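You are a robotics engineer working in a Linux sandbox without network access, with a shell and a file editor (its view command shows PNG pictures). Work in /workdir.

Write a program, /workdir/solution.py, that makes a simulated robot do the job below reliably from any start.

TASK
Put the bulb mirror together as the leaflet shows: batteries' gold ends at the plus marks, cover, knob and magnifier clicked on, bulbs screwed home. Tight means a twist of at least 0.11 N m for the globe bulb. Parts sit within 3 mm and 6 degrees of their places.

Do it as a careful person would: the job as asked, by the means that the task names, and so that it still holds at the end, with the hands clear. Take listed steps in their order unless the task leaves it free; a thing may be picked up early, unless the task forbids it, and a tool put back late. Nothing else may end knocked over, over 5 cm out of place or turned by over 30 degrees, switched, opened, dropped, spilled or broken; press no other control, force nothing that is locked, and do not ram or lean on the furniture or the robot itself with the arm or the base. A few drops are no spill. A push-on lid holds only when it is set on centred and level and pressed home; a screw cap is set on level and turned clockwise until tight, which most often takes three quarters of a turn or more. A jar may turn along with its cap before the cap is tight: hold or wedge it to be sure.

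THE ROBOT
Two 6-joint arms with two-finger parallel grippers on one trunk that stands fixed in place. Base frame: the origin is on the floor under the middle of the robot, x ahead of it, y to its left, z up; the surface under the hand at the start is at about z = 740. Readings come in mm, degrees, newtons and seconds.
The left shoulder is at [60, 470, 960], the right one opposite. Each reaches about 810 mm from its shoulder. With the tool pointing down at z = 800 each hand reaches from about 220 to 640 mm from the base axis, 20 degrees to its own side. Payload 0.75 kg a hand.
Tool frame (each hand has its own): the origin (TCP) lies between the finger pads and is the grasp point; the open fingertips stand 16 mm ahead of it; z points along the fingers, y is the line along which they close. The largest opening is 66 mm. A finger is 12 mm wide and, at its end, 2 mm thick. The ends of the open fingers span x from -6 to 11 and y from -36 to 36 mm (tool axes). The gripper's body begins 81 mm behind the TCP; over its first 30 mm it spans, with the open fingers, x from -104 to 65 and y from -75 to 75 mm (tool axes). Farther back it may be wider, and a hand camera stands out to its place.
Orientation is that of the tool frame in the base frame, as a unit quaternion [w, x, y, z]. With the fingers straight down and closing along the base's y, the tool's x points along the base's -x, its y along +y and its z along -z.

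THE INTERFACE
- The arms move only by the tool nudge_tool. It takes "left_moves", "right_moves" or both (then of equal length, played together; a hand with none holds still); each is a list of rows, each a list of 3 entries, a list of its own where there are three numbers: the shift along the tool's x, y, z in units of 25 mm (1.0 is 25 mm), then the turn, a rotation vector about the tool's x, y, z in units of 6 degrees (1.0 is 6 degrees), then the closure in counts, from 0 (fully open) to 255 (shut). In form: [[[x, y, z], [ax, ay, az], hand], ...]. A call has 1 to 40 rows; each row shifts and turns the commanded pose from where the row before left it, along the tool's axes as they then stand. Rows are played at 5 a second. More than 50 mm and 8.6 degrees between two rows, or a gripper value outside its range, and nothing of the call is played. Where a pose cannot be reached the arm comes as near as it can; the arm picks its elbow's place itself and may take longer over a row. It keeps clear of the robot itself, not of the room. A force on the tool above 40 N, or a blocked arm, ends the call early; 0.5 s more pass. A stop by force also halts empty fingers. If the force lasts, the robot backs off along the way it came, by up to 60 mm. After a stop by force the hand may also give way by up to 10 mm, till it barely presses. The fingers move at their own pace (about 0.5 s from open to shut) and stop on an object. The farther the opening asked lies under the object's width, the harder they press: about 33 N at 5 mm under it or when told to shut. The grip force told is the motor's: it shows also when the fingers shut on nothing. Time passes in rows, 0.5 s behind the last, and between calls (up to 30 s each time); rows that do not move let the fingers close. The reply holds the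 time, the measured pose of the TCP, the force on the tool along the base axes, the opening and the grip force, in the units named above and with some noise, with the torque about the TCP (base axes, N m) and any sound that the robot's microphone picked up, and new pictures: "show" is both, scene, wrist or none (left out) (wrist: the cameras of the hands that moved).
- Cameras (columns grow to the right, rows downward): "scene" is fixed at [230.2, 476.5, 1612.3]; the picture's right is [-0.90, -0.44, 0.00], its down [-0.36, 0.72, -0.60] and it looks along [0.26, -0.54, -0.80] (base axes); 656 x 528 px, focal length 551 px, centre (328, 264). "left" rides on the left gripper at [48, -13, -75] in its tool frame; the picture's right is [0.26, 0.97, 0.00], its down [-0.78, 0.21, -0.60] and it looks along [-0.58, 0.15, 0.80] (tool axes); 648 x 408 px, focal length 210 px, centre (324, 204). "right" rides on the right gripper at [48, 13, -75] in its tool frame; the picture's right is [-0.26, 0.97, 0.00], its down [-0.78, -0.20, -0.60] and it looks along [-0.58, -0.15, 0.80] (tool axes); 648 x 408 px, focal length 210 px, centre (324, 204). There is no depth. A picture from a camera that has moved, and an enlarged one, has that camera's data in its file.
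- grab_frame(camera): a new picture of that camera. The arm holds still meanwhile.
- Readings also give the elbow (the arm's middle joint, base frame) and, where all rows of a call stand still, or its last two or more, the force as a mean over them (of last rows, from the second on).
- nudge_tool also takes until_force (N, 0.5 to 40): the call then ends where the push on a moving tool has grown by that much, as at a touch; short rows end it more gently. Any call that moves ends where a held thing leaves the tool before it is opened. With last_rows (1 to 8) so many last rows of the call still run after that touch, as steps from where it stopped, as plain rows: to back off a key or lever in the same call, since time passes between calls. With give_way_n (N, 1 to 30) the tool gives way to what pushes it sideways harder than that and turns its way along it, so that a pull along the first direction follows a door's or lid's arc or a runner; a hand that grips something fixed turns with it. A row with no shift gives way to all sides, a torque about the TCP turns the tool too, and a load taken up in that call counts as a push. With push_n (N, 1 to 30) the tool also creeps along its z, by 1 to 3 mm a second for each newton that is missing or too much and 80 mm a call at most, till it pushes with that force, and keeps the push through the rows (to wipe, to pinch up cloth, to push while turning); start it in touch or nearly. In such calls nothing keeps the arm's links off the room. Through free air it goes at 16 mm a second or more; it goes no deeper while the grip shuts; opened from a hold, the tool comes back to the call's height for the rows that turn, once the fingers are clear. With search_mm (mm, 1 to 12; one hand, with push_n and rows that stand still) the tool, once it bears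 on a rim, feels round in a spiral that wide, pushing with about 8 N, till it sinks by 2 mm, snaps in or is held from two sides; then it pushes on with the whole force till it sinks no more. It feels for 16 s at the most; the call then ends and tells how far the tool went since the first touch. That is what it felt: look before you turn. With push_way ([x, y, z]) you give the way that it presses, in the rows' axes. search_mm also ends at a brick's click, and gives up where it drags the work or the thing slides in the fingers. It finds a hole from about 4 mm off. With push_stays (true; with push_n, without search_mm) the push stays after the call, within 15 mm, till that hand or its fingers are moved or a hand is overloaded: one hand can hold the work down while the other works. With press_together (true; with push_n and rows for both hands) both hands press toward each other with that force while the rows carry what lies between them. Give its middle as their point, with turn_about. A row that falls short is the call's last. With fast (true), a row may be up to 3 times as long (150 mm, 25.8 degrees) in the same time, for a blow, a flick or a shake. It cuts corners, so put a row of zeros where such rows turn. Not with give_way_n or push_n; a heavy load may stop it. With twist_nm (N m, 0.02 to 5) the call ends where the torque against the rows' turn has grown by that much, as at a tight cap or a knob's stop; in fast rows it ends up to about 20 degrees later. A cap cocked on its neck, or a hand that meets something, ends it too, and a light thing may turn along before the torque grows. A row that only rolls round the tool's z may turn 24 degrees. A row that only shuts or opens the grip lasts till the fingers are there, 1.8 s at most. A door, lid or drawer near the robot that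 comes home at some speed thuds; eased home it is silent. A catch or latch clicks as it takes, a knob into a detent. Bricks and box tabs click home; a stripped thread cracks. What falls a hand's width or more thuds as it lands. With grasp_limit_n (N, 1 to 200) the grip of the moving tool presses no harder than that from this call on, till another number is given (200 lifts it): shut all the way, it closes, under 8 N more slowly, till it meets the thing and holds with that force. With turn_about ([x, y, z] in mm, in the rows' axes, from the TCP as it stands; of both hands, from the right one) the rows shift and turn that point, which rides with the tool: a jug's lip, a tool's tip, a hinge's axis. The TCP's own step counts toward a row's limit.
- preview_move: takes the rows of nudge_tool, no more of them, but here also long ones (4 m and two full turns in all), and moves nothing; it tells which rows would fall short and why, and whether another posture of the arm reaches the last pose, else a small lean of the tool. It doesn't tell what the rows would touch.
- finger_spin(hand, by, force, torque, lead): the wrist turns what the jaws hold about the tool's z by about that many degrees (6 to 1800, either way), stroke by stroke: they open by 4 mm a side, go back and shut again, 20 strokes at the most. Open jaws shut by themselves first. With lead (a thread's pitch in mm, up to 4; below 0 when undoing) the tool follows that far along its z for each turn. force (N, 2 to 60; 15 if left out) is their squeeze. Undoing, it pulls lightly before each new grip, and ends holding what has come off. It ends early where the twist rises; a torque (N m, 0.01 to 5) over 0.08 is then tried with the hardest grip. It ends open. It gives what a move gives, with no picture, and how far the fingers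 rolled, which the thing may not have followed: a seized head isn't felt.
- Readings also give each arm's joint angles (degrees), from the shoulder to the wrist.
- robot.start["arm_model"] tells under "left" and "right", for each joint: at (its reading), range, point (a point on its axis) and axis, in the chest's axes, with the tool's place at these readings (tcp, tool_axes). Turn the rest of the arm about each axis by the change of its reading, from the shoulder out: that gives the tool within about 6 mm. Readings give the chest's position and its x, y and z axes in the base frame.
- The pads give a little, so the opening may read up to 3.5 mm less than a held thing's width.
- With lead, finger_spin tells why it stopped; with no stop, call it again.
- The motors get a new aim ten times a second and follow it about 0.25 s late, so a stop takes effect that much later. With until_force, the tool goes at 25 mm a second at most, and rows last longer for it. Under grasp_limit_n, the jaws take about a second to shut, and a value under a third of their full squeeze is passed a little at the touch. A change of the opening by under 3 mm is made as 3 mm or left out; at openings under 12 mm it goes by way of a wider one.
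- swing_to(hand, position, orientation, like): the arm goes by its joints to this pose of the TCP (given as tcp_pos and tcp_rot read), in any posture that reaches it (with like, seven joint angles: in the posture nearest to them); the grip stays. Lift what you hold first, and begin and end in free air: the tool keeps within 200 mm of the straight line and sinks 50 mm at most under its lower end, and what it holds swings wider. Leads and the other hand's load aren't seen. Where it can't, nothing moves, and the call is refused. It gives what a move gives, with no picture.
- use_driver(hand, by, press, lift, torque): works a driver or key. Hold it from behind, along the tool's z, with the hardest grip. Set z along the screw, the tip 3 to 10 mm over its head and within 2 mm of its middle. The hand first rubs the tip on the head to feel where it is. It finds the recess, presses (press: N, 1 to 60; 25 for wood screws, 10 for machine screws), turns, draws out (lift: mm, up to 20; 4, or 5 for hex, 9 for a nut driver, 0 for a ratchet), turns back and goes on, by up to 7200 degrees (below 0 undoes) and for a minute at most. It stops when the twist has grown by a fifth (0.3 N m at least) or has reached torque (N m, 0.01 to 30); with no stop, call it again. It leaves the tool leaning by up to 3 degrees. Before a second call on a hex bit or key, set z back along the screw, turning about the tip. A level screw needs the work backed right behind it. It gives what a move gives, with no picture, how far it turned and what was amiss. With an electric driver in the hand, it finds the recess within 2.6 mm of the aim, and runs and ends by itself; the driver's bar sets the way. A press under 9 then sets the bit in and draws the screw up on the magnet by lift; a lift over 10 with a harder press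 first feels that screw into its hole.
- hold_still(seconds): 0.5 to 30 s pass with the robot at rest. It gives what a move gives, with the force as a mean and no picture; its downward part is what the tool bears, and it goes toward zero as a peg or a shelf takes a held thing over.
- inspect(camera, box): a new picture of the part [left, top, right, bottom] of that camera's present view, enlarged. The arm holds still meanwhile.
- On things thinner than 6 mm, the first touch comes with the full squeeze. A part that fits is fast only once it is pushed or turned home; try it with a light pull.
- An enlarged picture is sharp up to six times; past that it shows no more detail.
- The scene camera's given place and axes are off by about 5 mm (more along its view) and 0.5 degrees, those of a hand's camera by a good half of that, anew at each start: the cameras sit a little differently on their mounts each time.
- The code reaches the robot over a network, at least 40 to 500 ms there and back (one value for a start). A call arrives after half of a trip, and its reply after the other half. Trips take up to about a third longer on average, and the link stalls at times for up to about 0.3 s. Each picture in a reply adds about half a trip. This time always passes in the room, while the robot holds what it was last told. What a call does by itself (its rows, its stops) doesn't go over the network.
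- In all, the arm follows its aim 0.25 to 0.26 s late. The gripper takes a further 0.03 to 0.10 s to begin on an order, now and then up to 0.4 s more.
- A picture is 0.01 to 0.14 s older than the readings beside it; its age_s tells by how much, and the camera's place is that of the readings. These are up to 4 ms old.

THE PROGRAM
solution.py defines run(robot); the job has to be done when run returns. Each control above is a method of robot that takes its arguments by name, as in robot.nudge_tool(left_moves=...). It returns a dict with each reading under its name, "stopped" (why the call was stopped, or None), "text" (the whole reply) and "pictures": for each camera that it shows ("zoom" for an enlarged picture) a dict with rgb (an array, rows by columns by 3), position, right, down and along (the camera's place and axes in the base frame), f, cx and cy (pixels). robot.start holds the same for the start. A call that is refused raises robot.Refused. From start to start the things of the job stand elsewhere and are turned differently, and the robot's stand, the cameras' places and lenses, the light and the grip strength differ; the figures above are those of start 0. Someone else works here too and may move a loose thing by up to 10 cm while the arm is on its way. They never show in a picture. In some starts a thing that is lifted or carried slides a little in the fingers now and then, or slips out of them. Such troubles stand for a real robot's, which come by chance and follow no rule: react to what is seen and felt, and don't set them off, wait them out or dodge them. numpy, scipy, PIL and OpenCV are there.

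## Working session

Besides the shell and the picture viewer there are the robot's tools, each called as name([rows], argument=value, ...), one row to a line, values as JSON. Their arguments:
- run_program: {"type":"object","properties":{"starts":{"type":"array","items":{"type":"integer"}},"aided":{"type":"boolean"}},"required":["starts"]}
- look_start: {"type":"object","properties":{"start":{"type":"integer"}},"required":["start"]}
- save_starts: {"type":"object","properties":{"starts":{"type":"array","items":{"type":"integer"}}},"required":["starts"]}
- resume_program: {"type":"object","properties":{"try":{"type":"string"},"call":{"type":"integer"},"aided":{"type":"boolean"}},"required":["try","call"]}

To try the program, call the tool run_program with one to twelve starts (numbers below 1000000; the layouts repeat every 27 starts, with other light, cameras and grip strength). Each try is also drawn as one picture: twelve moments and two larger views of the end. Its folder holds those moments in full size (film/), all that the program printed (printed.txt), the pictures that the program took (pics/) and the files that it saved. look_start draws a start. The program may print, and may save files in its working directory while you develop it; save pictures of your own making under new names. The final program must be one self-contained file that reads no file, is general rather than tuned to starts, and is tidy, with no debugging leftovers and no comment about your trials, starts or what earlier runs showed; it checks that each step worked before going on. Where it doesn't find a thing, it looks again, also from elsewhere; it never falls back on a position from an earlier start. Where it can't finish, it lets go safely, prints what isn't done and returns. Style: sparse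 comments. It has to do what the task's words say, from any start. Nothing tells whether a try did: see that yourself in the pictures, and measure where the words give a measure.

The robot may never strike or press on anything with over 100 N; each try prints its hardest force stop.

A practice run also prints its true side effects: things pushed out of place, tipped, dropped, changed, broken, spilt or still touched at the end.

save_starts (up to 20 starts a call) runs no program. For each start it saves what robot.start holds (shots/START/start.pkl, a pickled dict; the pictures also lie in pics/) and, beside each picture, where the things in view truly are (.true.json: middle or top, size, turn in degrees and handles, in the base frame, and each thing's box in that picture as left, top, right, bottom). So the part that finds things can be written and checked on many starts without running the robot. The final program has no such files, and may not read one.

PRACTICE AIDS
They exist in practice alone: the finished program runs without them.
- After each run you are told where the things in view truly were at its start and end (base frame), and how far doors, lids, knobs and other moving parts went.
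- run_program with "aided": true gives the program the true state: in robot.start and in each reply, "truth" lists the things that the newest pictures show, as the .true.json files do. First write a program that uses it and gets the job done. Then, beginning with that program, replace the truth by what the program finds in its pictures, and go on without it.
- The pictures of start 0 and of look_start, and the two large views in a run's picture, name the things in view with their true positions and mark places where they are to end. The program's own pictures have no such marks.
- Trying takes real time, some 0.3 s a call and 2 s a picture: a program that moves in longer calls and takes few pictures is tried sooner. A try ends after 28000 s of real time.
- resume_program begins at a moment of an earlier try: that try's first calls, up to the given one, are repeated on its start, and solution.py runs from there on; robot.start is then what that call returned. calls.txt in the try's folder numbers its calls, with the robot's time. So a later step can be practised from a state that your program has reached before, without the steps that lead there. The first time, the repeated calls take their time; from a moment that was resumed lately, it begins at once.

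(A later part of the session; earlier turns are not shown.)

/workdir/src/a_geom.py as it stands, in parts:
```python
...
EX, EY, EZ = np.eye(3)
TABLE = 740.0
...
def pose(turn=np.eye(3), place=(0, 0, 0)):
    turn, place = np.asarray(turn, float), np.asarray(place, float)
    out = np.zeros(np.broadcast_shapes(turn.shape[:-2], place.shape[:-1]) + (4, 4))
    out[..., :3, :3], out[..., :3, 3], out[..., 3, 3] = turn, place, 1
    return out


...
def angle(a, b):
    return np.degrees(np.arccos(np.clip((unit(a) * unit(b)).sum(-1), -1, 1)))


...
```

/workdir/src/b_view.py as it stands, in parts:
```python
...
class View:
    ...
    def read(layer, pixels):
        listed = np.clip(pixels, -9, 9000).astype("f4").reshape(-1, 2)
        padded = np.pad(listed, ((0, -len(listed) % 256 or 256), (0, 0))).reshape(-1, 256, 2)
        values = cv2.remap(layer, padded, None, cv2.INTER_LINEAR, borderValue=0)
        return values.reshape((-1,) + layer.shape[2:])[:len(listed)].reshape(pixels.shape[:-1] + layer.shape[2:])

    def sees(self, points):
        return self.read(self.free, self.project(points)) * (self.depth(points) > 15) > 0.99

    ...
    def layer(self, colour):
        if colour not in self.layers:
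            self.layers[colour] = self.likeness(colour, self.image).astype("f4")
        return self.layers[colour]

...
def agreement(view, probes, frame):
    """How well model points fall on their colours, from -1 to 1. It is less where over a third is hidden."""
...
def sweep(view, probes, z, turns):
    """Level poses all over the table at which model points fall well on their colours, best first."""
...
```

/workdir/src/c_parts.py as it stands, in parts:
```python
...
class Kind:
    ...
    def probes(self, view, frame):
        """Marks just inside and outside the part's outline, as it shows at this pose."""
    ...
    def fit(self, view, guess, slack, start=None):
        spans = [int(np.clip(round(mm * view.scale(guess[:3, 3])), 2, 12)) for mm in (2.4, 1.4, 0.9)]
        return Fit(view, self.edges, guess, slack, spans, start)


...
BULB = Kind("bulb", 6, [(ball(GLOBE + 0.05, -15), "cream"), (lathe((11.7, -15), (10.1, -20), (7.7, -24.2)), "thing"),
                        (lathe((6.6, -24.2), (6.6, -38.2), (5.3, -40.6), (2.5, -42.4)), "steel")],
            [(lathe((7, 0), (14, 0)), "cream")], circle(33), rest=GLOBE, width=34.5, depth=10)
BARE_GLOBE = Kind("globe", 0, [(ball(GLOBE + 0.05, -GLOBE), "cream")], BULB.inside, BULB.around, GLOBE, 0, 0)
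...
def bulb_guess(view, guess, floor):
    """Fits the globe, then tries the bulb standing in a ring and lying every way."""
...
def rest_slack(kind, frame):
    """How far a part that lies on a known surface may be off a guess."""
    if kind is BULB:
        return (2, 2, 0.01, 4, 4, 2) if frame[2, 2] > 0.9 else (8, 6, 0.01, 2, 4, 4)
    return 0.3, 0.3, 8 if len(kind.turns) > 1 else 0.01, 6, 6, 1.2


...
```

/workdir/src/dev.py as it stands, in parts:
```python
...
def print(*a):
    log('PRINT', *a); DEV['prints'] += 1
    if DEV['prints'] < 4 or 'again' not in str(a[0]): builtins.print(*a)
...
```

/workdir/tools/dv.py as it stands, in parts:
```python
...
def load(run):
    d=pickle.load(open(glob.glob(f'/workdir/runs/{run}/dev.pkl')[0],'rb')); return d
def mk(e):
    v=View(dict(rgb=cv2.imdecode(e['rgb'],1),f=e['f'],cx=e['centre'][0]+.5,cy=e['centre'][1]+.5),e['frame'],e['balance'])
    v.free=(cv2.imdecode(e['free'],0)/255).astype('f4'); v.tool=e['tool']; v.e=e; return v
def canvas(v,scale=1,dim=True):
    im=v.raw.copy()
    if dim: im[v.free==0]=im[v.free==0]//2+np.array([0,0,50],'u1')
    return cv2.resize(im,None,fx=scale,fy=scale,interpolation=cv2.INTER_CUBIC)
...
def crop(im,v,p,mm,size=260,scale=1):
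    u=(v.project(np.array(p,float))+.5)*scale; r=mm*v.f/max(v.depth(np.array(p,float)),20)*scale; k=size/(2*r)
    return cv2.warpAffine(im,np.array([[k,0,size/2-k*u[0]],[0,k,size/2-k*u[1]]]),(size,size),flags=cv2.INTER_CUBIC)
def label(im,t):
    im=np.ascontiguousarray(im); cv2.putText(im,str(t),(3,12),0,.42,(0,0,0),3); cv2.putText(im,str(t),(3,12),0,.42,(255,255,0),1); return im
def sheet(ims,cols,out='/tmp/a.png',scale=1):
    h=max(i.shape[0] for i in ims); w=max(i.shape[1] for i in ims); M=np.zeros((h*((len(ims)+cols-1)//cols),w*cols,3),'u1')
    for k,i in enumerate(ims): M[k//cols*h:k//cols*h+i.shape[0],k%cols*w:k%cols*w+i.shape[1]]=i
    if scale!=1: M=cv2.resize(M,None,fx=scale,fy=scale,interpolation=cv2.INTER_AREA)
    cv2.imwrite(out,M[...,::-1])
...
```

run_program(starts=[29,30,32,60,35,39,40,41,42,46,48,74], aided=true)

```text
start 29: the program ran to its end; ended at 1348 s after 748 calls; force stops 0; side effects: none; picture: runs/033_start29/film.png
truly, at the start (base frame, mm): bulb mirror middle [525.0, -100.0, 762.0], turned -90.0 degrees; battery middle [454.0, 293.0, 752.0], turned -149.0 degrees; battery middle [354.0, 176.0, 747.0], turned -40.0 degrees; battery cover middle [434.0, 189.0, 756.0], turned -86.0 degrees; dimmer knob middle [417.0, -286.0, 748.0], turned 78.0 degrees; round magnifier middle [422.0, -472.0, 755.0], turned 9.0 degrees; globe bulb middle [651.0, 305.0, 761.0], turned 41.0 degrees; globe bulb middle [556.0, 265.0, 760.0], turned -75.0 degrees; globe bulb middle [540.0, 90.0, 755.0], turned -74.0 degrees; globe bulb middle [473.0, -357.0, 760.0], turned -98.0 degrees; globe bulb middle [586.0, -420.0, 760.0], turned -82.0 degrees; globe bulb middle [555.0, -488.0, 775.0], turned -90.0 degrees; battery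 tray middle [531.0, 223.0, 749.0], turned -90.0 degrees; bulb tray middle [510.0, -423.0, 749.0], turned -90.0 degrees
truly, at the end (base frame, mm): bulb mirror middle [387.0, -68.0, 762.0], turned -99.0 degrees; battery cover middle [301.0, -24.0, 777.0], turned -99.0 degrees; dimmer knob middle [283.0, -138.0, 774.0], turned 68.0 degrees; round magnifier middle [364.0, -109.0, 777.0], turned 59.0 degrees; globe bulb middle [393.0, -189.0, 797.0], turned 97.0 degrees; globe bulb middle [494.0, 34.0, 797.0], turned 107.0 degrees; globe bulb middle [329.0, -178.0, 797.0], turned 158.0 degrees; globe bulb middle [366.0, 55.0, 797.0], turned -120.0 degrees; globe bulb middle [458.0, -199.0, 797.0], turned -73.0 degrees; globe bulb middle [430.0, 44.0, 797.0], turned 1.0 degrees; bulb tray middle [510.0, -423.0, 749.0], turned -90.0 degrees; battery tray middle [531.0, 223.0, 749.0], turned -90.0 degrees; blue pyjama top middle [693.0, 529.0, 776.0], its own corners (two of the hem, then the upper outer ends) [[614.0, 525.0, 745.0], [686.0, 533.0, 745.0], [742.0, 431.0, 745.0], [638.0, 606.0, 745.0]], the middle of its top edge [777.0, 506.0, 749.0], 20% lying open; wash tub middle [690.0, 520.0, 785.0], turned -90.0 degrees
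the bulb has been moved; trying again
The bulb mirror is put together.

start 30: the program ran to its end; ended at 1332 s after 727 calls; force stops 0; side effects: none; picture: runs/033_start30/film.png
truly, at the start (base frame, mm): bulb mirror middle [510.0, -118.0, 762.0], turned -174.0 degrees; battery middle [452.0, 70.0, 747.0], turned 125.0 degrees; battery middle [486.0, 266.0, 752.0], turned 115.0 degrees; battery cover middle [417.0, 236.0, 756.0], turned -95.0 degrees; dimmer knob middle [375.0, -297.0, 748.0], turned 50.0 degrees; round magnifier middle [422.0, -438.0, 755.0], turned 170.0 degrees; globe bulb middle [556.0, 314.0, 761.0], turned -56.0 degrees; globe bulb middle [529.0, 228.0, 760.0], turned -135.0 degrees; globe bulb middle [484.0, 150.0, 762.0], turned -102.0 degrees; globe bulb middle [532.0, -304.0, 761.0], turned -13.0 degrees; globe bulb middle [537.0, -376.0, 760.0], turned 102.0 degrees; globe bulb middle [521.0, -558.0, 755.0], turned -31.0 degrees; bulb tray middle [514.0, -396.0, 749.0], turned -93.0 degrees; battery tray middle [512.0, 227.0, 749.0], turned -95.0 degrees
truly, at the end (base frame, mm): bulb mirror middle [392.0, -107.0, 761.0], turned -178.0 degrees; battery cover middle [418.0, -14.0, 776.0], turned 2.0 degrees; dimmer knob middle [303.0, -19.0, 772.0], turned 122.0 degrees; round magnifier middle [347.0, -93.0, 775.0], turned -136.0 degrees; globe bulb middle [278.0, -202.0, 795.0], turned -113.0 degrees; globe bulb middle [272.0, -73.0, 795.0], turned 109.0 degrees; globe bulb middle [508.0, -62.0, 797.0], turned 137.0 degrees; globe bulb middle [275.0, -138.0, 795.0], turned -92.0 degrees; globe bulb middle [514.0, -192.0, 797.0], turned -123.0 degrees; globe bulb middle [511.0, -127.0, 797.0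], turned -120.0 degrees; bulb tray middle [514.0, -396.0, 749.0], turned -93.0 degrees; battery tray middle [512.0, 228.0, 749.0], turned -95.0 degrees; blue pyjama top middle [693.0, 529.0, 776.0], its own corners (two of the hem, then the upper outer ends) [[614.0, 525.0, 745.0], [686.0, 533.0, 745.0], [742.0, 431.0, 745.0], [638.0, 606.0, 745.0]], the middle of its top edge [777.0, 506.0, 749.0], 20% lying open; wash tub middle [690.0, 520.0, 785.0], turned -90.0 degrees
The bulb mirror is put together.

start 32: the program ran to its end; ended at 1279 s after 792 calls; force stops 0; side effects: none; picture: runs/033_start32/film.png
truly, at the start (base frame, mm): bulb mirror middle [519.0, -107.0, 762.0], turned -91.0 degrees; battery middle [498.0, 271.0, 752.0], turned 85.0 degrees; battery middle [418.0, 84.0, 747.0], turned -47.0 degrees; battery cover middle [420.0, 215.0, 756.0], turned -90.0 degrees; dimmer knob middle [412.0, -351.0, 753.0], turned -34.0 degrees; round magnifier middle [411.0, -483.0, 755.0], turned 90.0 degrees; globe bulb middle [489.0, 367.0, 755.0], turned 56.0 degrees; globe bulb middle [589.0, 262.0, 760.0], turned 76.0 degrees; globe bulb middle [544.0, 120.0, 761.0], turned -64.0 degrees; globe bulb middle [568.0, -322.0, 761.0], turned 87.0 degrees; globe bulb middle [568.0, -442.0, 760.0], turned -94.0 degrees; globe bulb middle [485.0, -567.0, 755.0], turned -116.0 degrees; battery tray middle [515.0, 215.0, 749.0], turned -90.0 degrees; bulb tray middle [507.0, -401.0, 749.0], turned -85.0 degrees
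truly, at the end (base frame, mm): bulb mirror middle [400.0, -85.0, 762.0], turned -89.0 degrees; battery cover middle [308.0, -56.0, 777.0], turned -89.0 degrees; dimmer knob middle [309.0, -171.0, 774.0], turned 6.0 degrees; round magnifier middle [384.0, -129.0, 777.0], turned 100.0 degrees; globe bulb middle [359.0, 33.0, 797.0], turned 105.0 degrees; globe bulb middle [361.0, -203.0, 797.0], turned 115.0 degrees; globe bulb middle [424.0, 33.0, 797.0], turned 115.0 degrees; globe bulb middle [426.0, -203.0, 797.0], turned 164.0 degrees; globe bulb middle [491.0, -202.0, 797.0], turned 164.0 degrees; globe bulb middle [489.0, 34.0, 797.0], turned -151.0 degrees; bulb tray middle [506.0, -402.0, 749.0], turned -85.0 degrees; battery tray middle [514.0, 215.0, 749.0], turned -90.0 degrees; blue pyjama top middle [693.0, 529.0, 776.0], its own corners (two of the hem, then the upper outer ends) [[614.0, 525.0, 745.0], [686.0, 533.0, 745.0], [742.0, 431.0, 745.0], [638.0, 606.0, 745.0]], the middle of its top edge [777.0, 506.0, 749.0], 20% lying open; wash tub middle [690.0, 520.0, 785.0], turned -90.0 degrees
The bulb mirror is put together.

start 60: the program ran to its end; ended at 1278 s after 745 calls; force stops 0; side effects: none; picture: runs/033_start60/film.png
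truly, at the start (base frame, mm): bulb mirror middle [514.0, -119.0, 762.0], turned -87.0 degrees; battery middle [469.0, 354.0, 747.0], turned -165.0 degrees; battery middle [490.0, 283.0, 752.0], turned 160.0 degrees; battery cover middle [430.0, 194.0, 756.0], turned -85.0 degrees; dimmer knob middle [443.0, -370.0, 753.0], turned -41.0 degrees; round magnifier middle [440.0, -493.0, 755.0], turned 75.0 degrees; globe bulb middle [611.0, 252.0, 760.0], turned -63.0 degrees; globe bulb middle [549.0, 184.0, 760.0], turned -85.0 degrees; globe bulb middle [572.0, 112.0, 762.0], turned -7.0 degrees; globe bulb middle [535.0, -346.0, 760.0], turned -173.0 degrees; globe bulb middle [541.0, -415.0, 760.0], turned -144.0 degrees; globe bulb middle [537.0, -550.0, 755.0], turned -163.0 degrees; battery tray middle [525.0, 202.0, 749.0], turned -85.0 degrees; bulb tray middle [525.0, -427.0, 749.0], turned -97.0 degrees
truly, at the end (base frame, mm): bulb mirror middle [395.0, -94.0, 762.0], turned -93.0 degrees; battery cover middle [304.0, -60.0, 777.0], turned -93.0 degrees; dimmer knob middle [298.0, -175.0, 774.0], turned -5.0 degrees; round magnifier middle [376.0, -137.0, 777.0], turned -167.0 degrees; globe bulb middle [425.0, 22.0, 797.0], turned 92.0 degrees; globe bulb middle [490.0, 19.0, 797.0], turned 98.0 degrees; globe bulb middle [361.0, 26.0, 797.0], turned 161.0 degrees; globe bulb middle [349.0, -210.0, 797.0], turned 174.0 degrees; globe bulb middle [414.0, -213.0, 797.0], turned 109.0 degrees; globe bulb middle [479.0, -217.0, 797.0], turned 156.0 degrees; bulb tray middle [525.0, -427.0, 749.0], turned -97.0 degrees; battery tray middle [525.0, 202.0, 749.0], turned -85.0 degrees; blue pyjama top middle [693.0, 529.0, 776.0], its own corners (two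 of the hem, then the upper outer ends) [[614.0, 525.0, 745.0], [686.0, 533.0, 745.0], [742.0, 431.0, 745.0], [638.0, 606.0, 745.0]], the middle of its top edge [777.0, 506.0, 749.0], 20% lying open; wash tub middle [690.0, 520.0, 785.0], turned -90.0 degrees
the bulb has been moved; trying again
The bulb mirror is put together.

start 35: the program ran to its end; ended at 1423 s after 821 calls; force stops 0; side effects: none; picture: runs/033_start35/film.png
truly, at the start (base frame, mm): bulb mirror middle [524.0, -127.0, 762.0], turned -5.0 degrees; battery middle [488.0, 352.0, 747.0], turned 86.0 degrees; battery middle [419.0, 285.0, 752.0], turned -77.0 degrees; battery cover middle [353.0, 137.0, 751.0], turned -104.0 degrees; dimmer knob middle [445.0, -362.0, 753.0], turned 141.0 degrees; round magnifier middle [355.0, -438.0, 750.0], turned 170.0 degrees; globe bulb middle [560.0, 280.0, 775.0], turned -90.0 degrees; globe bulb middle [522.0, 200.0, 760.0], turned 22.0 degrees; globe bulb middle [549.0, 99.0, 758.0], turned -157.0 degrees; globe bulb middle [595.0, -314.0, 760.0], turned 130.0 degrees; globe bulb middle [583.0, -394.0, 775.0], turned -84.0 degrees; globe bulb middle [482.0, -464.0, 760.0], turned 116.0 degrees; battery tray middle [515.0, 215.0, 749.0], turned -90.0 degrees; bulb tray middle [538.0, -399.0, 749.0], turned -84.0 degrees
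truly, at the end (base frame, mm): bulb mirror middle [421.0, -166.0, 762.0], turned 16.0 degrees; battery cover middle [417.0, -263.0, 777.0], turned -164.0 degrees; dimmer knob middle [527.0, -232.0, 774.0], turned 154.0 degrees; round magnifier middle [468.0, -170.0, 777.0], turned -165.0 degrees; globe bulb middle [283.0, -111.0, 797.0], turned -175.0 degrees; globe bulb middle [510.0, -48.0, 797.0], turned 109.0 degrees; globe bulb middle [545.0, -173.0, 797.0], turned -180.0 degrees; globe bulb middle [528.0, -110.0, 797.0], turned -98.0 degrees; globe bulb middle [318.0, -236.0, 797.0], turned 32.0 degrees; globe bulb middle [300.0, -174.0, 797.0], turned -149.0 degrees; bulb tray middle [534.0, -400.0, 749.0], turned -83.0 degrees; battery tray middle [515.0, 215.0, 749.0], turned -90.0 degrees
the right hand missed its grip; trying again
the cover is not where it was; trying again
The bulb mirror is put together.

start 39: the program ran to its end; ended at 1485 s after 872 calls; force stops 0; side effects: none; picture: runs/033_start39/film.png
truly, at the start (base frame, mm): bulb mirror middle [549.0, -113.0, 762.0], turned 18.0 degrees; battery middle [392.0, 208.0, 747.0], turned -150.0 degrees; battery middle [393.0, 97.0, 747.0], turned 109.0 degrees; battery cover middle [475.0, 230.0, 756.0], turned -92.0 degrees; dimmer knob middle [566.0, -372.0, 753.0], turned -19.0 degrees; round magnifier middle [475.0, -471.0, 755.0], turned -46.0 degrees; globe bulb middle [673.0, 284.0, 761.0], turned -60.0 degrees; globe bulb middle [583.0, 280.0, 760.0], turned -73.0 degrees; globe bulb middle [583.0, 92.0, 756.0], turned -88.0 degrees; globe bulb middle [617.0, -378.0, 775.0], turned -100.0 degrees; globe bulb middle [599.0, -469.0, 760.0], turned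 -49.0 degrees; globe bulb middle [618.0, -599.0, 755.0], turned 165.0 degrees; battery tray middle [570.0, 228.0, 749.0], turned -92.0 degrees; bulb tray middle [561.0, -434.0, 749.0], turned -100.0 degrees
truly, at the end (base frame, mm): bulb mirror middle [452.0, -175.0, 761.0], turned -4.0 degrees; battery cover middle [416.0, -264.0, 775.0], turned 176.0 degrees; dimmer knob middle [530.0, -273.0, 774.0], turned 5.0 degrees; round magnifier middle [495.0, -194.0, 776.0], turned -31.0 degrees; globe bulb middle [336.0, -141.0, 795.0], turned -30.0 degrees; globe bulb middle [572.0, -159.0, 797.0], turned 179.0 degrees; globe bulb middle [567.0, -223.0, 797.0], turned 149.0 degrees; globe bulb middle [341.0, -76.0, 795.0], turned -101.0 degrees; globe bulb middle [332.0, -206.0, 795.0], turned 135.0 degrees; globe bulb middle [577.0, -94.0, 797.0], turned -130.0 degrees; bulb tray middle [560.0, -435.0, 749.0], turned -100.0 degrees
battery 1 does not sit right; trying again
the battery has been moved; trying again
left bulb 2 did not enter; trying again
The bulb mirror is put together.

start 40: the program ran to its end; ended at 488 s after 184 calls; force stops 0; side effects: none; picture: runs/033_start40/film.png
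truly, at the start (base frame, mm): bulb mirror middle [618.0, -102.0, 762.0], turned -80.0 degrees; battery middle [556.0, 90.0, 747.0], turned 2.0 degrees; battery middle [531.0, 172.0, 752.0], turned -91.0 degrees; battery cover middle [482.0, 218.0, 756.0], turned -91.0 degrees; dimmer knob middle [505.0, -360.0, 753.0], turned -86.0 degrees; round magnifier middle [478.0, -456.0, 755.0], turned 177.0 degrees; globe bulb middle [540.0, 226.0, 760.0], turned -113.0 degrees; globe bulb middle [622.0, 217.0, 775.0], turned -91.0 degrees; globe bulb middle [621.0, 152.0, 775.0], turned -91.0 degrees; globe bulb middle [575.0, -333.0, 760.0], turned -82.0 degrees; globe bulb middle [614.0, -403.0, 775.0], turned -86.0 degrees; globe bulb middle [558.0, -568.0, 755.0], turned -82.0 degrees; bulb tray middle [569.0, -406.0, 749.0], turned -86.0 degrees
truly, at the end (base frame, mm): bulb mirror middle [475.0, -105.0, 762.0], turned -58.0 degrees; battery middle [554.0, 97.0, 747.0], turned 4.0 degrees; battery middle [366.0, -103.0, 776.0], turned -59.0 degrees; battery cover middle [482.0, 218.0, 756.0], turned -91.0 degrees; dimmer knob middle [505.0, -360.0, 753.0], turned -86.0 degrees; round magnifier middle [478.0, -456.0, 755.0], turned 177.0 degrees; globe bulb middle [540.0, 226.0, 760.0], turned -114.0 degrees; globe bulb middle [622.0, 217.0, 775.0], turned -91.0 degrees; globe bulb middle [621.0, 152.0, 775.0], turned -91.0 degrees; globe bulb middle [575.0, -333.0, 760.0], turned -82.0 degrees; globe bulb middle [614.0, -403.0, 775.0], turned -86.0 degrees; globe bulb middle [558.0, -568.0, 755.0], turned -82.0 degrees; bulb tray middle [569.0, -406.0, 749.0], turned -86.0 degrees
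the battery lies otherwise than it seemed; trying again
the battery cannot be gripped as it seemed to lie; trying again
the battery cannot be gripped as it seemed to lie; trying again
Not done: battery 1, cover, knob, magnifier, left bulb 1, left bulb 2, left bulb 3, right bulb 1, right bulb 2, right bulb 3

start 41: the program ran to its end; ended at 1509 s after 792 calls; force stops 0; side effects: none; picture: runs/033_start41/film.png
truly, at the start (base frame, mm): bulb mirror middle [510.0, -110.0, 762.0], turned -92.0 degrees; battery middle [512.0, 236.0, 752.0], turned -96.0 degrees; battery middle [449.0, 87.0, 747.0], turned 132.0 degrees; battery cover middle [421.0, 229.0, 756.0], turned -88.0 degrees; dimmer knob middle [509.0, -369.0, 753.0], turned 167.0 degrees; round magnifier middle [422.0, -540.0, 750.0], turned -70.0 degrees; globe bulb middle [582.0, 291.0, 760.0], turned -105.0 degrees; globe bulb middle [561.0, 234.0, 775.0], turned -88.0 degrees; globe bulb middle [587.0, 149.0, 764.0], turned 52.0 degrees; globe bulb middle [533.0, -315.0, 763.0], turned 64.0 degrees; globe bulb middle [560.0, -415.0, 775.0], turned -90.0 degrees; globe bulb middle [597.0, -566.0, 755.0], turned -110.0 degrees; battery tray middle [516.0, 232.0, 749.0], turned -88.0 degrees
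truly, at the end (base frame, mm): bulb mirror middle [399.0, -65.0, 762.0], turned -89.0 degrees; battery cover middle [307.0, -36.0, 777.0], turned 91.0 degrees; dimmer knob middle [309.0, -151.0, 774.0], turned 148.0 degrees; round magnifier middle [384.0, -109.0, 777.0], turned 81.0 degrees; globe bulb middle [361.0, -183.0, 797.0], turned 106.0 degrees; globe bulb middle [491.0, -181.0, 797.0], turned 169.0 degrees; globe bulb middle [426.0, -182.0, 797.0], turned -167.0 degrees; bulb tray middle [514.0, -415.0, 749.0], turned -90.0 degrees; battery tray middle [515.0, 233.0, 749.0], turned -88.0 degrees; blue pyjama top middle [693.0, 529.0, 776.0], its own corners (two of the hem, then the upper outer ends) [[614.0, 525.0, 745.0], [686.0, 533.0, 745.0], [742.0, 431.0, 745.0], [638.0, 606.0, 745.0]], the middle of its top edge [777.0, 506.0, 749.0], 20% lying open; wash tub middle [690.0, 520.0, 785.0], turned -90.0 degrees
the bulb has been moved; trying again
right bulb 3 did not enter; trying again
The bulb mirror is put together.

start 42: the program ran to its end; ended at 1203 s after 759 calls; force stops 0; side effects: none; picture: runs/033_start42/film.png
truly, at the start (base frame, mm): bulb mirror middle [525.0, -50.0, 762.0], turned -90.0 degrees; battery middle [508.0, 380.0, 747.0], turned 58.0 degrees; battery middle [530.0, 145.0, 752.0], turned 1.0 degrees; battery cover middle [475.0, 235.0, 756.0], turned -90.0 degrees; dimmer knob middle [432.0, -234.0, 748.0], turned -157.0 degrees; round magnifier middle [408.0, -426.0, 755.0], turned -105.0 degrees; globe bulb middle [659.0, 322.0, 761.0], turned -140.0 degrees; globe bulb middle [587.0, 250.0, 760.0], turned -118.0 degrees; globe bulb middle [568.0, 186.0, 760.0], turned -63.0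 degrees; globe bulb middle [525.0, -296.0, 758.0], turned 132.0 degrees; globe bulb middle [560.0, -428.0, 760.0], turned 0.0 degrees; globe bulb middle [503.0, -477.0, 775.0], turned -105.0 degrees; battery tray middle [570.0, 234.0, 749.0], turned -90.0 degrees
truly, at the end (base frame, mm): bulb mirror middle [447.0, -37.0, 762.0], turned -89.0 degrees; battery cover middle [354.0, -8.0, 777.0], turned -89.0 degrees; dimmer knob middle [356.0, -123.0, 774.0], turned -156.0 degrees; round magnifier middle [431.0, -81.0, 777.0], turned -70.0 degrees; globe bulb middle [405.0, 81.0, 797.0], turned -162.0 degrees; globe bulb middle [470.0, 82.0, 797.0], turned 111.0 degrees; globe bulb middle [535.0, 83.0, 797.0], turned 97.0 degrees; globe bulb middle [474.0, -154.0, 797.0], turned -154.0 degrees; globe bulb middle [409.0, -155.0, 797.0], turned 117.0 degrees; globe bulb middle [539.0, -153.0, 797.0], turned -129.0 degrees; bulb tray middle [476.0, -403.0, 749.0], turned -105.0 degrees; battery tray middle [570.0, 234.0, 749.0], turned -90.0 degrees; wash tub middle [690.0, 570.0, 785.0], turned -90.0 degrees; blue pyjama top middle [693.0, 579.0, 776.0], its own corners (two of the hem, then the upper outer ends) [[614.0, 575.0, 745.0], [686.0, 583.0, 745.0], [742.0, 481.0, 745.0], [638.0, 656.0, 745.0]], the middle of its top edge [777.0, 556.0, 749.0], 20% lying open
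left bulb 1 did not enter; trying again
The bulb mirror is put together.

start 46: the program ran to its end; ended at 1213 s after 778 calls; force stops 0; side effects: none; picture: runs/033_start46/film.png
truly, at the start (base frame, mm): bulb mirror middle [523.0, -97.0, 762.0], turned -95.0 degrees; battery middle [512.0, 210.0, 752.0], turned -167.0 degrees; battery middle [342.0, 163.0, 747.0], turned -11.0 degrees; battery cover middle [448.0, 226.0, 756.0], turned -97.0 degrees; dimmer knob middle [445.0, -381.0, 753.0], turned -92.0 degrees; round magnifier middle [426.0, -488.0, 755.0], turned -6.0 degrees; globe bulb middle [562.0, 294.0, 764.0], turned 144.0 degrees; globe bulb middle [587.0, 209.0, 775.0], turned -97.0 degrees; globe bulb middle [561.0, 124.0, 760.0], turned -62.0 degrees; globe bulb middle [546.0, -370.0, 760.0], turned -2.0 degrees; globe bulb middle [533.0, -483.0, 760.0], turned -108.0 degrees; globe bulb middle [633.0, -559.0, 762.0], turned -47.0 degrees; battery tray middle [542.0, 214.0, 749.0], turned -97.0 degrees; bulb tray middle [528.0, -452.0, 749.0], turned -100.0 degrees
truly, at the end (base frame, mm): bulb mirror middle [412.0, -56.0, 762.0], turned -97.0 degrees; battery cover middle [324.0, -15.0, 777.0], turned 83.0 degrees; dimmer knob middle [310.0, -129.0, 774.0], turned -41.0 degrees; round magnifier middle [391.0, -97.0, 777.0], turned 47.0 degrees; globe bulb middle [358.0, -168.0, 797.0], turned 13.0 degrees; globe bulb middle [515.0, 51.0, 797.0], turned -114.0 degrees; globe bulb middle [450.0, 59.0, 797.0], turned 151.0 degrees; globe bulb middle [423.0, -176.0, 797.0], turned -111.0 degrees; globe bulb middle [386.0, 66.0, 797.0], turned -61.0 degrees; globe bulb middle [487.0, -183.0, 797.0], turned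 -131.0 degrees; bulb tray middle [529.0, -452.0, 749.0], turned -100.0 degrees; battery tray middle [542.0, 214.0, 749.0], turned -97.0 degrees
the knob has been moved; trying again
the bulb is not where it was; trying again
The bulb mirror is put together.

start 48: the program ran to its end; ended at 1488 s after 877 calls; force stops 1, the hardest at 40 N; side effects: none; picture: runs/033_start48/film.png
truly, at the start (base frame, mm): bulb mirror middle [504.0, -144.0, 762.0], turned 13.0 degrees; battery middle [340.0, 86.0, 747.0], turned -76.0 degrees; battery cover middle [445.0, 257.0, 756.0], turned 172.0 degrees; dimmer knob middle [395.0, -364.0, 753.0], turned 173.0 degrees; round magnifier middle [413.0, -459.0, 755.0], turned 157.0 degrees; globe bulb middle [594.0, 276.0, 760.0], turned 90.0 degrees; globe bulb middle [477.0, 121.0, 760.0], turned 149.0 degrees; globe bulb middle [561.0, 55.0, 755.0], turned -68.0 degrees; globe bulb middle [501.0, -336.0, 760.0], turned 150.0 degrees; globe bulb middle [497.0, -383.0, 760.0], turned 111.0 degrees; globe bulb middle [544.0, -481.0, 760.0], turned -102.0 degrees; bulb tray middle [452.0, -426.0, 749.0], turned -84.0 degrees; battery tray middle [505.0, 208.0, 749.0], turned -92.0 degrees
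truly, at the end (base frame, mm): bulb mirror middle [414.0, -162.0, 762.0], turned -4.0 degrees; battery cover middle [378.0, -252.0, 777.0], turned -4.0 degrees; dimmer knob middle [492.0, -260.0, 774.0], turned 130.0 degrees; round magnifier middle [457.0, -182.0, 777.0], turned -178.0 degrees; globe bulb middle [303.0, -64.0, 797.0], turned 111.0 degrees; globe bulb middle [534.0, -146.0, 797.0], turned -129.0 degrees; globe bulb middle [529.0, -211.0, 797.0], turned -9.0 degrees; globe bulb middle [538.0, -81.0, 797.0], turned -129.0 degrees; globe bulb middle [294.0, -194.0, 797.0], turned -91.0 degrees; globe bulb middle [298.0, -129.0, 797.0], turned -119.0 degrees; bulb tray middle [452.0, -427.0, 749.0], turned -84.0 degrees; battery tray middle [505.0, 208.0, 749.0], turned -92.0 degrees; blue pyjama top middle [693.0, 529.0, 776.0], its own corners (two of the hem, then the upper outer ends) [[614.0, 525.0, 745.0], [686.0, 533.0, 745.0], [742.0, 431.0, 745.0], [638.0, 606.0, 745.0]], the middle of its top edge [777.0, 506.0, 749.0], 20% lying open; wash tub middle [690.0, 520.0, 785.0], turned -90.0 degrees
the battery has been moved; trying again
battery 2 does not sit right; trying again
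the right hand missed its grip; trying again
The bulb mirror is put together.

start 74: the program ran to its end; ended at 1946 s after 892 calls; force stops 0; side effects: none; picture: runs/033_start74/film.png
truly, at the start (base frame, mm): bulb mirror middle [597.0, -102.0, 762.0], turned -90.0 degrees; battery middle [409.0, 190.0, 747.0], turned -162.0 degrees; battery middle [415.0, 82.0, 747.0], turned 13.0 degrees; battery cover middle [518.0, 233.0, 756.0], turned -91.0 degrees; dimmer knob middle [464.0, -349.0, 753.0], turned -123.0 degrees; round magnifier middle [523.0, -483.0, 755.0], turned 17.0 degrees; globe bulb middle [599.0, 372.0, 755.0], turned 128.0 degrees; globe bulb middle [583.0, 264.0, 760.0], turned -100.0 degrees; globe bulb middle [607.0, 173.0, 760.0], turned 154.0 degrees; globe bulb middle [583.0, -322.0, 761.0], turned -23.0 degrees; globe bulb middle [611.0, -404.0, 775.0], turned -90.0 degrees; globe bulb middle [670.0, -556.0, 755.0], turned -44.0 degrees; battery tray middle [613.0, 230.0, 749.0], turned -91.0 degrees
truly, at the end (base frame, mm): bulb mirror middle [457.0, -42.0, 762.0], turned -95.0 degrees; battery cover middle [368.0, -4.0, 777.0], turned -95.0 degrees; dimmer knob middle [358.0, -119.0, 774.0], turned -78.0 degrees; round magnifier middle [437.0, -85.0, 777.0], turned 52.0 degrees; globe bulb middle [406.0, -156.0, 797.0], turned -70.0 degrees; globe bulb middle [557.0, 67.0, 797.0], turned 162.0 degrees; globe bulb middle [471.0, -162.0, 797.0], turned 155.0 degrees; globe bulb middle [536.0, -168.0, 797.0], turned -121.0 degrees; globe bulb middle [492.0, 73.0, 797.0], turned -76.0 degrees; globe bulb middle [427.0, 79.0, 797.0], turned -159.0 degrees; bulb tray middle [566.0, -405.0, 749.0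], turned -90.0 degrees
no bulb was found; trying again
no bulb was found; trying again
no bulb was found; trying again
The bulb mirror is put together.
```

```bash
cd /workdir; mkdir -p tools/src_033; cp src/[a-h]_*.py src/dev.py tools/src_033/; python3 tools/dig.py 033 | cut -c1-420; awk -F'[][ ]' '$2>=20 && $2<=150' runs/033_start40/log.txt | grep -v " mirror [lr]\|bear\|lower\|snap" | cut -c1-135
```

```text
033_start29 pull 2 lay 1 | 665:fetch :bulb has been moved
033_start30 pull 1 lay 1 | 
033_start32 pull 3 lay 2 | 
033_start35 pull 1 lay 4 | 181:fetch :right missed its grip | 185:fetch :cover is not where it was
033_start39 pull 2 lay 4 | 127:press_:battery 1 does not sit right | 165:fetch :battery has been moved | 467:insert:left bulb 2 did not enter | 603:fetch :bulb has been moved
033_start40 pull 4 lay 0 | 129:fetch :battery lies otherwise than it seemed | 132:fetch :battery cannot be gripped as it seemed to li | 135:fetch :battery cannot be gripped as it seemed to li | 138:fetch :battery cannot be gripped as it seemed to li | 138:fetch :battery has to be found anew | 144:survey:battery cannot be gripped as it seemed to li | 147:fetch :battery cannot be gripped as it seemed to li | 150:fetch 
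033_start41 pull 3 lay 2 | 415:fetch :bulb has been moved | 724:insert:right bulb 3 did not enter
033_start42 pull 2 lay 2 | 304:insert:left bulb 1 did not enter
033_start46 pull 2 lay 1 | 207:fetch :knob has been moved | 699:fetch :bulb is not where it was
033_start48 pull 1 lay 4 | 103:fetch :battery has been moved | 155:press_:battery 2 does not sit right | 169:fetch :right missed its grip | 181:fetch :battery slipped out of right hand
033_start60 pull 2 lay 1 | 590:fetch :bulb has been moved
033_start74 pull 3 lay 3 | 725:search:no bulb was found | 745:search:no bulb was found | 763:search:no bulb was found
[22 87] SURVEY
[24 93] loose kn(504,-365) bu(547,-566) bu(612,-409) bu(565,-331) ma(476,-461)
[25 96] loose kn(504,-365) bu(547,-566) bu(612,-409) ba(557,85) bu(565,-331) co(484,214) ma(476,-461) ba(532,168) bu(554,220)
[26 103] loose ba(557,85) ba(533,168) bu(624,147) kn(504,-365) bu(547,-566) bu(553,220) bu(625,212) bu(612,-409) bu(565,-331) co(484,21
[27 109] loose bu(546,-565) ba(557,85) ma(475,-460) kn(503,-365) ba(533,168) bu(624,147) bu(553,220) bu(611,-408) bu(625,212) bu(564,-3
[30 118] loose co(485,215) bu(546,-565) ba(557,87) ma(475,-460) kn(503,-365) ba(533,168) bu(624,147) bu(611,-408) bu(554,221) bu(564,-3
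[31 124] loose ba(533,169) co(484,214) ba(557,86) bu(546,-565) ma(475,-460) kn(503,-365) bu(624,147) bu(611,-408) bu(554,221) bu(564,-3
[32 127] loose co(484,215) ba(557,86) bu(546,-565) ba(532,169) ma(475,-460) kn(503,-365) bu(624,147) bu(611,-408) bu(554,221) bu(564,-3
[33 129] loose co(484,215) ba(557,86) bu(546,-565) ba(532,169) ma(475,-460) kn(503,-365) bu(624,147) bu(611,-408) bu(554,221) bu(564,-3
[35 137] loose co(484,215) ba(557,86) bu(546,-565) ba(532,169) ma(475,-460) kn(503,-365) bu(624,147) bu(554,221) bu(625,213) bu(612,-40
[35 137] PULL_MIRROR [585.7 -83.5 -73.3]
[43 151] settle x4 z 786.6 elbow 131 tilt 46 off [-0.2 -0.8 0.1] F [-5.4 -3.6 2.3] w 44.0
[48 160] PULL_MIRROR [512.2 -112.5 -42.5]
[57 179] settle x4 z 788.2 elbow 134 tilt 27 off [0.7 -0.8 1.7] F [1.2 -2. 1.1] w 44.0
[62 189] PULL_MIRROR [497.1 -97.2 -49.5]
[71 208] settle x4 z 787.0 elbow 121 tilt 0 off [-0.3 -0.1 -0.5] F [0.5 0.8 3. ] w 43.9
[76 217] PULL_MIRROR [480.5 -113. -58.8]
[84 228] settle x4 z 787.1 elbow 130 tilt 1 off [0.8 -0.1 0.2] F [2.7 1.5 0.7] w 44.3
[89 237] FETCH battery 2
[89 237] pickup battery 2 cost 2.6 left [532.3 169.2 751.9] tilt 25 q [-24. 62. 119. -28. 53. 83.]
[92 249] loose bu(553,220) bu(623,212) ba(532,168) co(483,215) ba(557,86) bu(546,-565) ma(475,-460) kn(503,-365) bu(624,147) bu(612,-40
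[93 249] fit battery share 0.98 hits 104 change [0. -0.1 0.4 -0.3 -0.1 0.5] true-est [-1.3 3.7 0.7] tilt 5/0
[93 249] pickup battery 2 cost 2.7 left [532.3 168.3 751.3] tilt 25 q [-24. 61. 119. -28. 52. 82.]
[100 257] settle x4 z 764.6 elbow 119 tilt 25 off [-0.1 -0.5 0.1] F [-3.4 1.4 1.4] w 30.0
[103 260] fit battery held share 0.89 hits 50 change [0. 0.5 0.1 -0.2 0.1 1. ] true-est [-1.4 4.3 0.1] tilt 7/1
[103 260] INSERT left battery 2
[105 265] fit battery held share 0.86 hits 49 change [-0. -0. 0.2 0.3 0.5 0.2] true-est [-0.3 3. 0.2] tilt 7/1
[110 270] settle x4 z 791.0 elbow 138 tilt 25 off [-0.3 -1.3 0.8] F [1.5 -1.6 0.9] w 13.0
[115 275] settle x4 z 791.0 elbow 139 tilt 25 off [-0.2 -0.3 -0.5] F [-2.7 6.4 1.4] w 13.0
[123 283] PRESS_HOME battery 2
[126 286] fit battery share 0.80 hits 85 change [0. -1.1 -0.5 -1.8 -0.3 1.4] true-est [2.1 1.5 -1.4] tilt 7/1
[126 286] FETCH battery 1
[126 286] pickup battery 1 cost 8.0 left [557.1 86.1 746.8] tilt 25 q [-43. 71. 137. 25. 51. -59.]
[128 290] loose bu(553,220) bu(623,212) co(484,215) ba(556,93) bu(546,-565) ma(475,-460) kn(503,-365) bu(624,147) bu(612,-408) bu(565,-
[129 290] fit battery share 0.98 hits 107 change [-0. -0. 0. -0.4 -0.3 0.6] true-est [-1.5 3.9 0.5] tilt 49/0
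[129 290] pickup battery 1 cost 102.1 left [555.5 93.1 746.5] tilt 0 q [-37. 89. 178. 2. 90. -43.]
[129 290] PRINT the battery lies otherwise than it seemed; trying again
[129 290] FETCH battery 1
[129 290] pickup battery 1 cost 99.6 right [555.5 93.1 746.5] tilt 0 q [49. 89. 178. 2. 87. -135.]
[131 301] loose bu(553,220) bu(623,212) co(484,215) ba(556,93) bu(546,-565) ma(475,-460) kn(503,-365) bu(624,147) bu(612,-408) bu(565,-
[132 301] fit battery share 0.96 hits 99 change [-0. -0.1 -0.1 -0.3 -0.2 0.6] true-est [-1.6 4.6 0.3] tilt 49/0
[132 301] PRINT the battery cannot be gripped as it seemed to lie; trying again
[132 301] FETCH battery 1
[132 301] pickup battery 1 cost 99.6 right [555.6 92.4 746.7] tilt 0 q [49. 89. 178. 2. 87. -135.]
[134 310] loose bu(553,220) bu(623,212) co(484,215) ba(556,93) bu(546,-565) ma(475,-460) kn(503,-365) bu(624,147) bu(612,-408) bu(565,-
[135 310] fit battery share 0.99 hits 103 change [-0. -0.1 0.2 -0.3 -0.1 0.6] true-est [-1.6 4.4 0.5] tilt 49/0
[135 310] PRINT the battery cannot be gripped as it seemed to lie; trying again
[135 310] FETCH battery 1
[135 310] pickup battery 1 cost 99.6 right [555.6 92.6 746.5] tilt 0 q [49. 89. 178. 2. 87. -135.]
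[137 320] loose bu(553,220) bu(623,212) co(484,215) ba(556,92) bu(546,-565) ma(475,-460) kn(503,-365) bu(624,147) bu(612,-408) bu(565,-
[138 320] fit battery share 0.87 hits 94 change [0. -0.1 0.2 -0.3 0.2 0.6] true-est [-1.5 4.5 0.4] tilt 49/0
[138 320] PRINT the battery cannot be gripped as it seemed to lie; trying again
[138 320] FETCH battery 1
[138 320] pickup battery 1 cost 99.6 right [555.5 92.5 746.6] tilt 0 q [49. 89. 178. 2. 87. -136.]
[138 320] PRINT the battery has to be found anew; trying again
[138 320] FETCH battery 1
[138 320] SURVEY battery
[140 332] loose bu(553,220) bu(623,212) co(484,215) bu(546,-565) ma(475,-460) kn(503,-365) bu(624,147) bu(612,-408) bu(565,-331) ba(555
[141 333] pickup battery 1 cost 99.6 right [554.7 94. 746.9] tilt 0 q [49. 89. 178. 2. 87. -137.]
[143 344] loose bu(553,220) bu(623,212) co(484,215) ba(556,92) bu(546,-565) ma(475,-460) kn(503,-365) bu(624,147) bu(612,-408) bu(565,-
[144 344] fit battery share 0.81 hits 86 change [0. -0.1 0.1 -0.6 0.3 0.7] true-est [-1.3 4.5 0.1] tilt 49/0
[144 344] PRINT the battery cannot be gripped as it seemed to lie; trying again
[144 344] FETCH battery 1
[144 344] pickup battery 1 cost 99.6 right [555.3 92.5 746.9] tilt 0 q [49. 89. 178. 2. 87. -135.]
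[146 354] loose bu(553,220) bu(623,212) co(484,215) ba(556,93) bu(546,-565) ma(475,-460) kn(503,-365) bu(624,147) bu(612,-408) bu(565,-
[147 354] fit battery share 0.98 hits 100 change [-0. -0.1 0.2 -0.1 -0.3 0.2] true-est [-1.7 4.7 0.6] tilt 49/0
[147 354] PRINT the battery cannot be gripped as it seemed to lie; trying again
[147 354] FETCH battery 1
[147 354] pickup battery 1 cost 99.6 right [555.7 92.3 746.4] tilt 0 q [49. 89. 178. 2. 87. -135.]
[149 363] loose bu(553,220) bu(623,212) co(484,215) ba(556,92) bu(546,-565) ma(475,-460) kn(503,-365) bu(624,147) bu(612,-408) bu(565,-
[150 363] fit battery share 0.97 hits 99 change [0. -0.1 0.2 -0.4 -0. 0.6] true-est [-1.6 4.7 0.4] tilt 49/0
[150 363] PRINT the battery cannot be gripped as it seemed to lie; trying again
[150 363] FETCH battery 1
[150 363] pickup battery 1 cost 99.6 right [555.6 92.3 746.6] tilt 0 q [49. 89. 178. 2. 87. -135.]
```

```bash
cd /workdir && awk -F'[][ ]' '$2>=700 && $2<=830' runs/033_start74/log.txt | grep -v " mirror [lr]\|bear\|lower\|snap\|loose $" | cut -c1-135 | head -50; grep -n "bu(59[0-9],3[78]\|bu(60[0-9],3[78]" runs/033_start74/log.txt | cut -c1-30 | tr '\n' ' ' | cut -c1-400; cat > /tmp/t.py <<'E'
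exec(open('/workdir/tools/dv.py').read())
d=load('033_start74'); ims=[]
for e in d['views']:
    if e['tag']=='observe' and 705<e['n']<790:
        v=mk(e); p=np.array([596,383,759.])
        if v.sees(p[None])[0]: ims.append(label(crop(canvas(v),v,p,60,200),f"{e['n']} {e['side']} {angle(v.eye-p,EZ):.0f} {norm(v.eye-p):.0f}"))
print(len(ims)); sheet(ims[:16],8)
E
python3 /tmp/t.py
```

```text
[701 1427] text: nudge_tool stopped in row 4 (right hand): the torque grew by the amount asked
[701 1427] rolled 9 of 36 twist -0.01 g 19.3 tilt 6
[707 1435] fit bulb share 0.82 hits 87 change [0.1 0. 0. -0.3 -0.1 -4.3] true-est [5.1 -1.3 0.3] tilt 0/0
[707 1435] FETCH right bulb 3
[707 1435] SURVEY bulb
[720 1486] SEARCH_ROUND left 
[722 1494] SEARCH_ROUND right 
[725 1507] PRINT no bulb was found; trying again
[725 1507] FETCH right bulb 3
[725 1507] SURVEY bulb
[738 1561] SEARCH_ROUND left 
[741 1574] SEARCH_ROUND right 
[745 1594] PRINT no bulb was found; trying again
[745 1594] FETCH right bulb 3
[745 1594] SURVEY bulb
[758 1648] SEARCH_ROUND left 
[760 1656] SEARCH_ROUND right 
[763 1670] PRINT no bulb was found; trying again
[763 1670] FETCH right bulb 3
[763 1670] SURVEY bulb
[771 1703] loose bu(592,384)
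[771 1703] pickup right bulb 3 cost 18.6 left [592.1 384.4 758.4] tilt 26 q [-4. 53. 101. -29. 30. 19.]
[771 1703] ROLL_OUT left 
[773 1711] loose bu(592,385)
[774 1711] fit bulb share 0.67 hits 108 change [-0.9 0.2 0. 0.4 -0.1 -0.4] true-est [4.2 -2. 0.7] tilt 72/70
[780 1722] settle x4 z 784.3 elbow 100 tilt 24 off [-0.5 -0.1 -0.2] F [-3.8 0.1 1.5] w 0.0
[785 1730] SEARCH_ROUND left 
[787 1736] loose bu(585,381)
[787 1736] FETCH right bulb 3
[787 1736] pickup right bulb 3 cost 8.3 left [585. 381.3 758.4] tilt 40 q [-1. 51. 89. -76. 23. 82.]
[789 1745] loose bu(585,381)
[790 1745] fit bulb share 0.74 hits 109 change [1.3 1.9 -0. 0.4 -0.6 -0.6] true-est [4.4 -2. 0.7] tilt 73/72
[790 1745] pickup right bulb 3 cost 8.2 left [585.7 381.2 757.8] tilt 36 q [-3. 50. 90. -65. 20. -94.]
[797 1764] settle x4 z 767.9 elbow 90 tilt 36 off [0.7 -0.3 -0.2] F [-2.4 1.6 2.9] w 51.6
[800 1768] fit bulb held share 0.77 hits 106 change [0.5 -1.3 -1.6 -0.6 -0.3 -0.5] true-est [5.4 -1. 0.2] tilt 72/71
[800 1768] cap score 1.83 change [0.4 0.5 -0.5] true-est [5.4 -0.9 0. ] tilt 72/72
[800 1768] INSERT left right bulb 3
[800 1768] LAY_DOWN left 
[807 1788] FETCH right bulb 3
[807 1788] pickup right bulb 3 cost 2.1 left [408.1 366.5 757.7] tilt 33 q [-36. 44. 77. 44. 50. 42.]
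[809 1794] loose bu(407,368)
[810 1794] fit bulb share 0.77 hits 127 change [0.1 -3.4 -0. -0.4 -0.1 0.3] true-est [5.2 -2.2 0.5] tilt 72/69
[810 1794] pickup right bulb 3 cost 1.9 left [407.2 368.1 758.6] tilt 25 q [-32. 41. 75. 38. 45. 51.]
[817 1805] settle x4 z 766.5 elbow 75 tilt 25 off [-0.3 0.8 -0.4] F [-1.5 1.4 2.8] w 51.7
[820 1809] fit bulb held share 0.84 hits 122 change [-0.1 -0.9 1.8 0.8 -0.1 0.1] true-est [4.5 -1.6 1. ] tilt 73/69
[820 1809] cap score 1.82 change [-0.4 -2.4 0.5] true-est [4.3 -1.9 0.4] tilt 73/72
[820 1809] INSERT left right bulb 3
[822 1815] fit bulb held share 0.80 hits 117 change [0.7 -1.4 0.7 0.2 0.3 0.1] true-est [4.3 -1.1 0.5] tilt 1/1
[822 1815] cap score 1.86 change [0.1 0.3 -0.2] true-est [4.7 -1.4 0.7] tilt 1/0
[827 1824] settle x4 z 787.0 elbow 139 tilt 46 off [-0.7 1.2 -0.6] F [-3.3 8.5 1.3] w 35.1
400:[771 1703] loose bu(592,38 403:[773 1711] loose bu(592,38 
16
```

View /tmp/a.png

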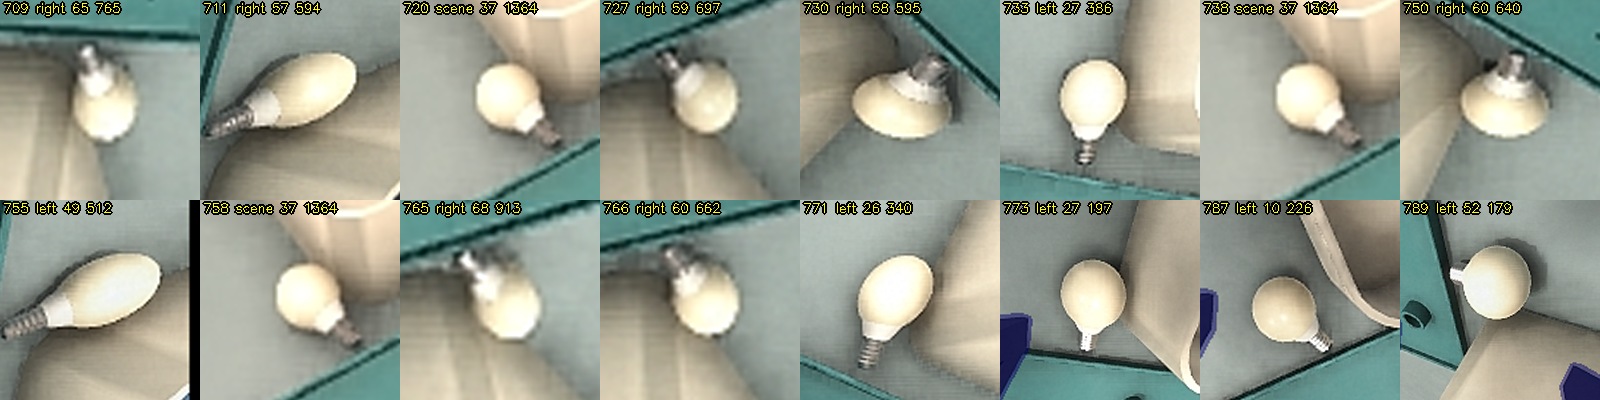

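```bash
cd /workdir && cat > /tmp/t.py <<'E'
exec(open('/workdir/tools/dv.py').read())
d=load('033_start74'); p=np.array([592,384,759.]); kind=BULB
for e in d['views']:
    if e['tag']=='observe' and (705<e['n']<790 or e['n']<40):
        v=mk(e)
        if not v.sees(p[None])[0] or norm(p-v.eye)>2.4*v.f or angle(v.eye-p,EZ)>58: continue
        marks=[(pts,v.layer(c),1) for pts,c in kind.inside]+[(kind.around,v.layer('ground'),0.8)]
        S=sweep(v,marks,TABLE+22,kind.turns); k=int(np.argmin([norm(g[:2,3]-p[:2]) for g,_ in S])); g=S[k][0]
        guess=bulb_guess(v,g,TABLE); fit=kind.fit(v,guess,rest_slack(kind,guess),guess)
        print(e['n'],e['side'],'f %.0f'%v.f,'rank',k,g[:2,3],'sweep %.2f agree %.2f'%(S[k][1],agreement(v,marks,g)),'fit',fit.pose[:3,3],'probes %.2f share %.2f'%(agreement(v,BARE_GLOBE.probes(v,fit.pose),fit.pose),fit.share),'top',[round(float(s),2) for _,s in S[:9]])
E
python3 /tmp/t.py
```

```text
31 left f 210 rank 3 [590. 380.] sweep 0.70 agree 0.70 fit [591.8  384.45 758.68] probes 0.51 share 0.57 top [0.98, 0.97, 0.8, 0.7, 0.65, 0.54, 0.44, 0.39, 0.38]
32 left f 210 rank 5 [585. 380.] sweep 0.63 agree 0.71 fit [591.3  384.71 758.56] probes 0.48 share 0.47 top [0.98, 0.91, 0.77, 0.72, 0.65, 0.63, 0.54, 0.53, 0.49]
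733 left f 210 rank 0 [590. 380.] sweep 0.70 agree 0.68 fit [592.35 384.18 758.8 ] probes 0.41 share 0.68 top [0.7, 0.68, 0.68, 0.53, 0.43, 0.41, 0.4, 0.38, 0.38]
771 left f 210 rank 2 [590. 380.] sweep 0.68 agree 0.70 fit [592.11 384.32 758.53] probes 0.56 share 0.56 top [0.77, 0.77, 0.68, 0.49, 0.48, 0.48, 0.43, 0.4, 0.36]
773 left f 210 rank 0 [590. 380.] sweep 0.75 agree 0.75 fit [592.   384.62 758.72] probes 0.68 share 0.72 top [0.75, 0.6, 0.45, 0.43, 0.4, 0.38, 0.37, 0.34, 0.34]
787 left f 210 rank 0 [585. 380.] sweep 0.84 agree 0.84 fit [584.98 381.34 758.4 ] probes 0.94 share 0.84 top [0.84, 0.49, 0.46, 0.42, 0.33, 0.31, 0.31, 0.3, 0.3]
789 left f 210 rank 0 [585. 380.] sweep 0.73 agree 0.74 fit [585.3  381.51 758.23] probes 0.76 share 0.62 top [0.73, 0.51, 0.5, 0.48, 0.41, 0.39, 0.39, 0.39, 0.39]
```

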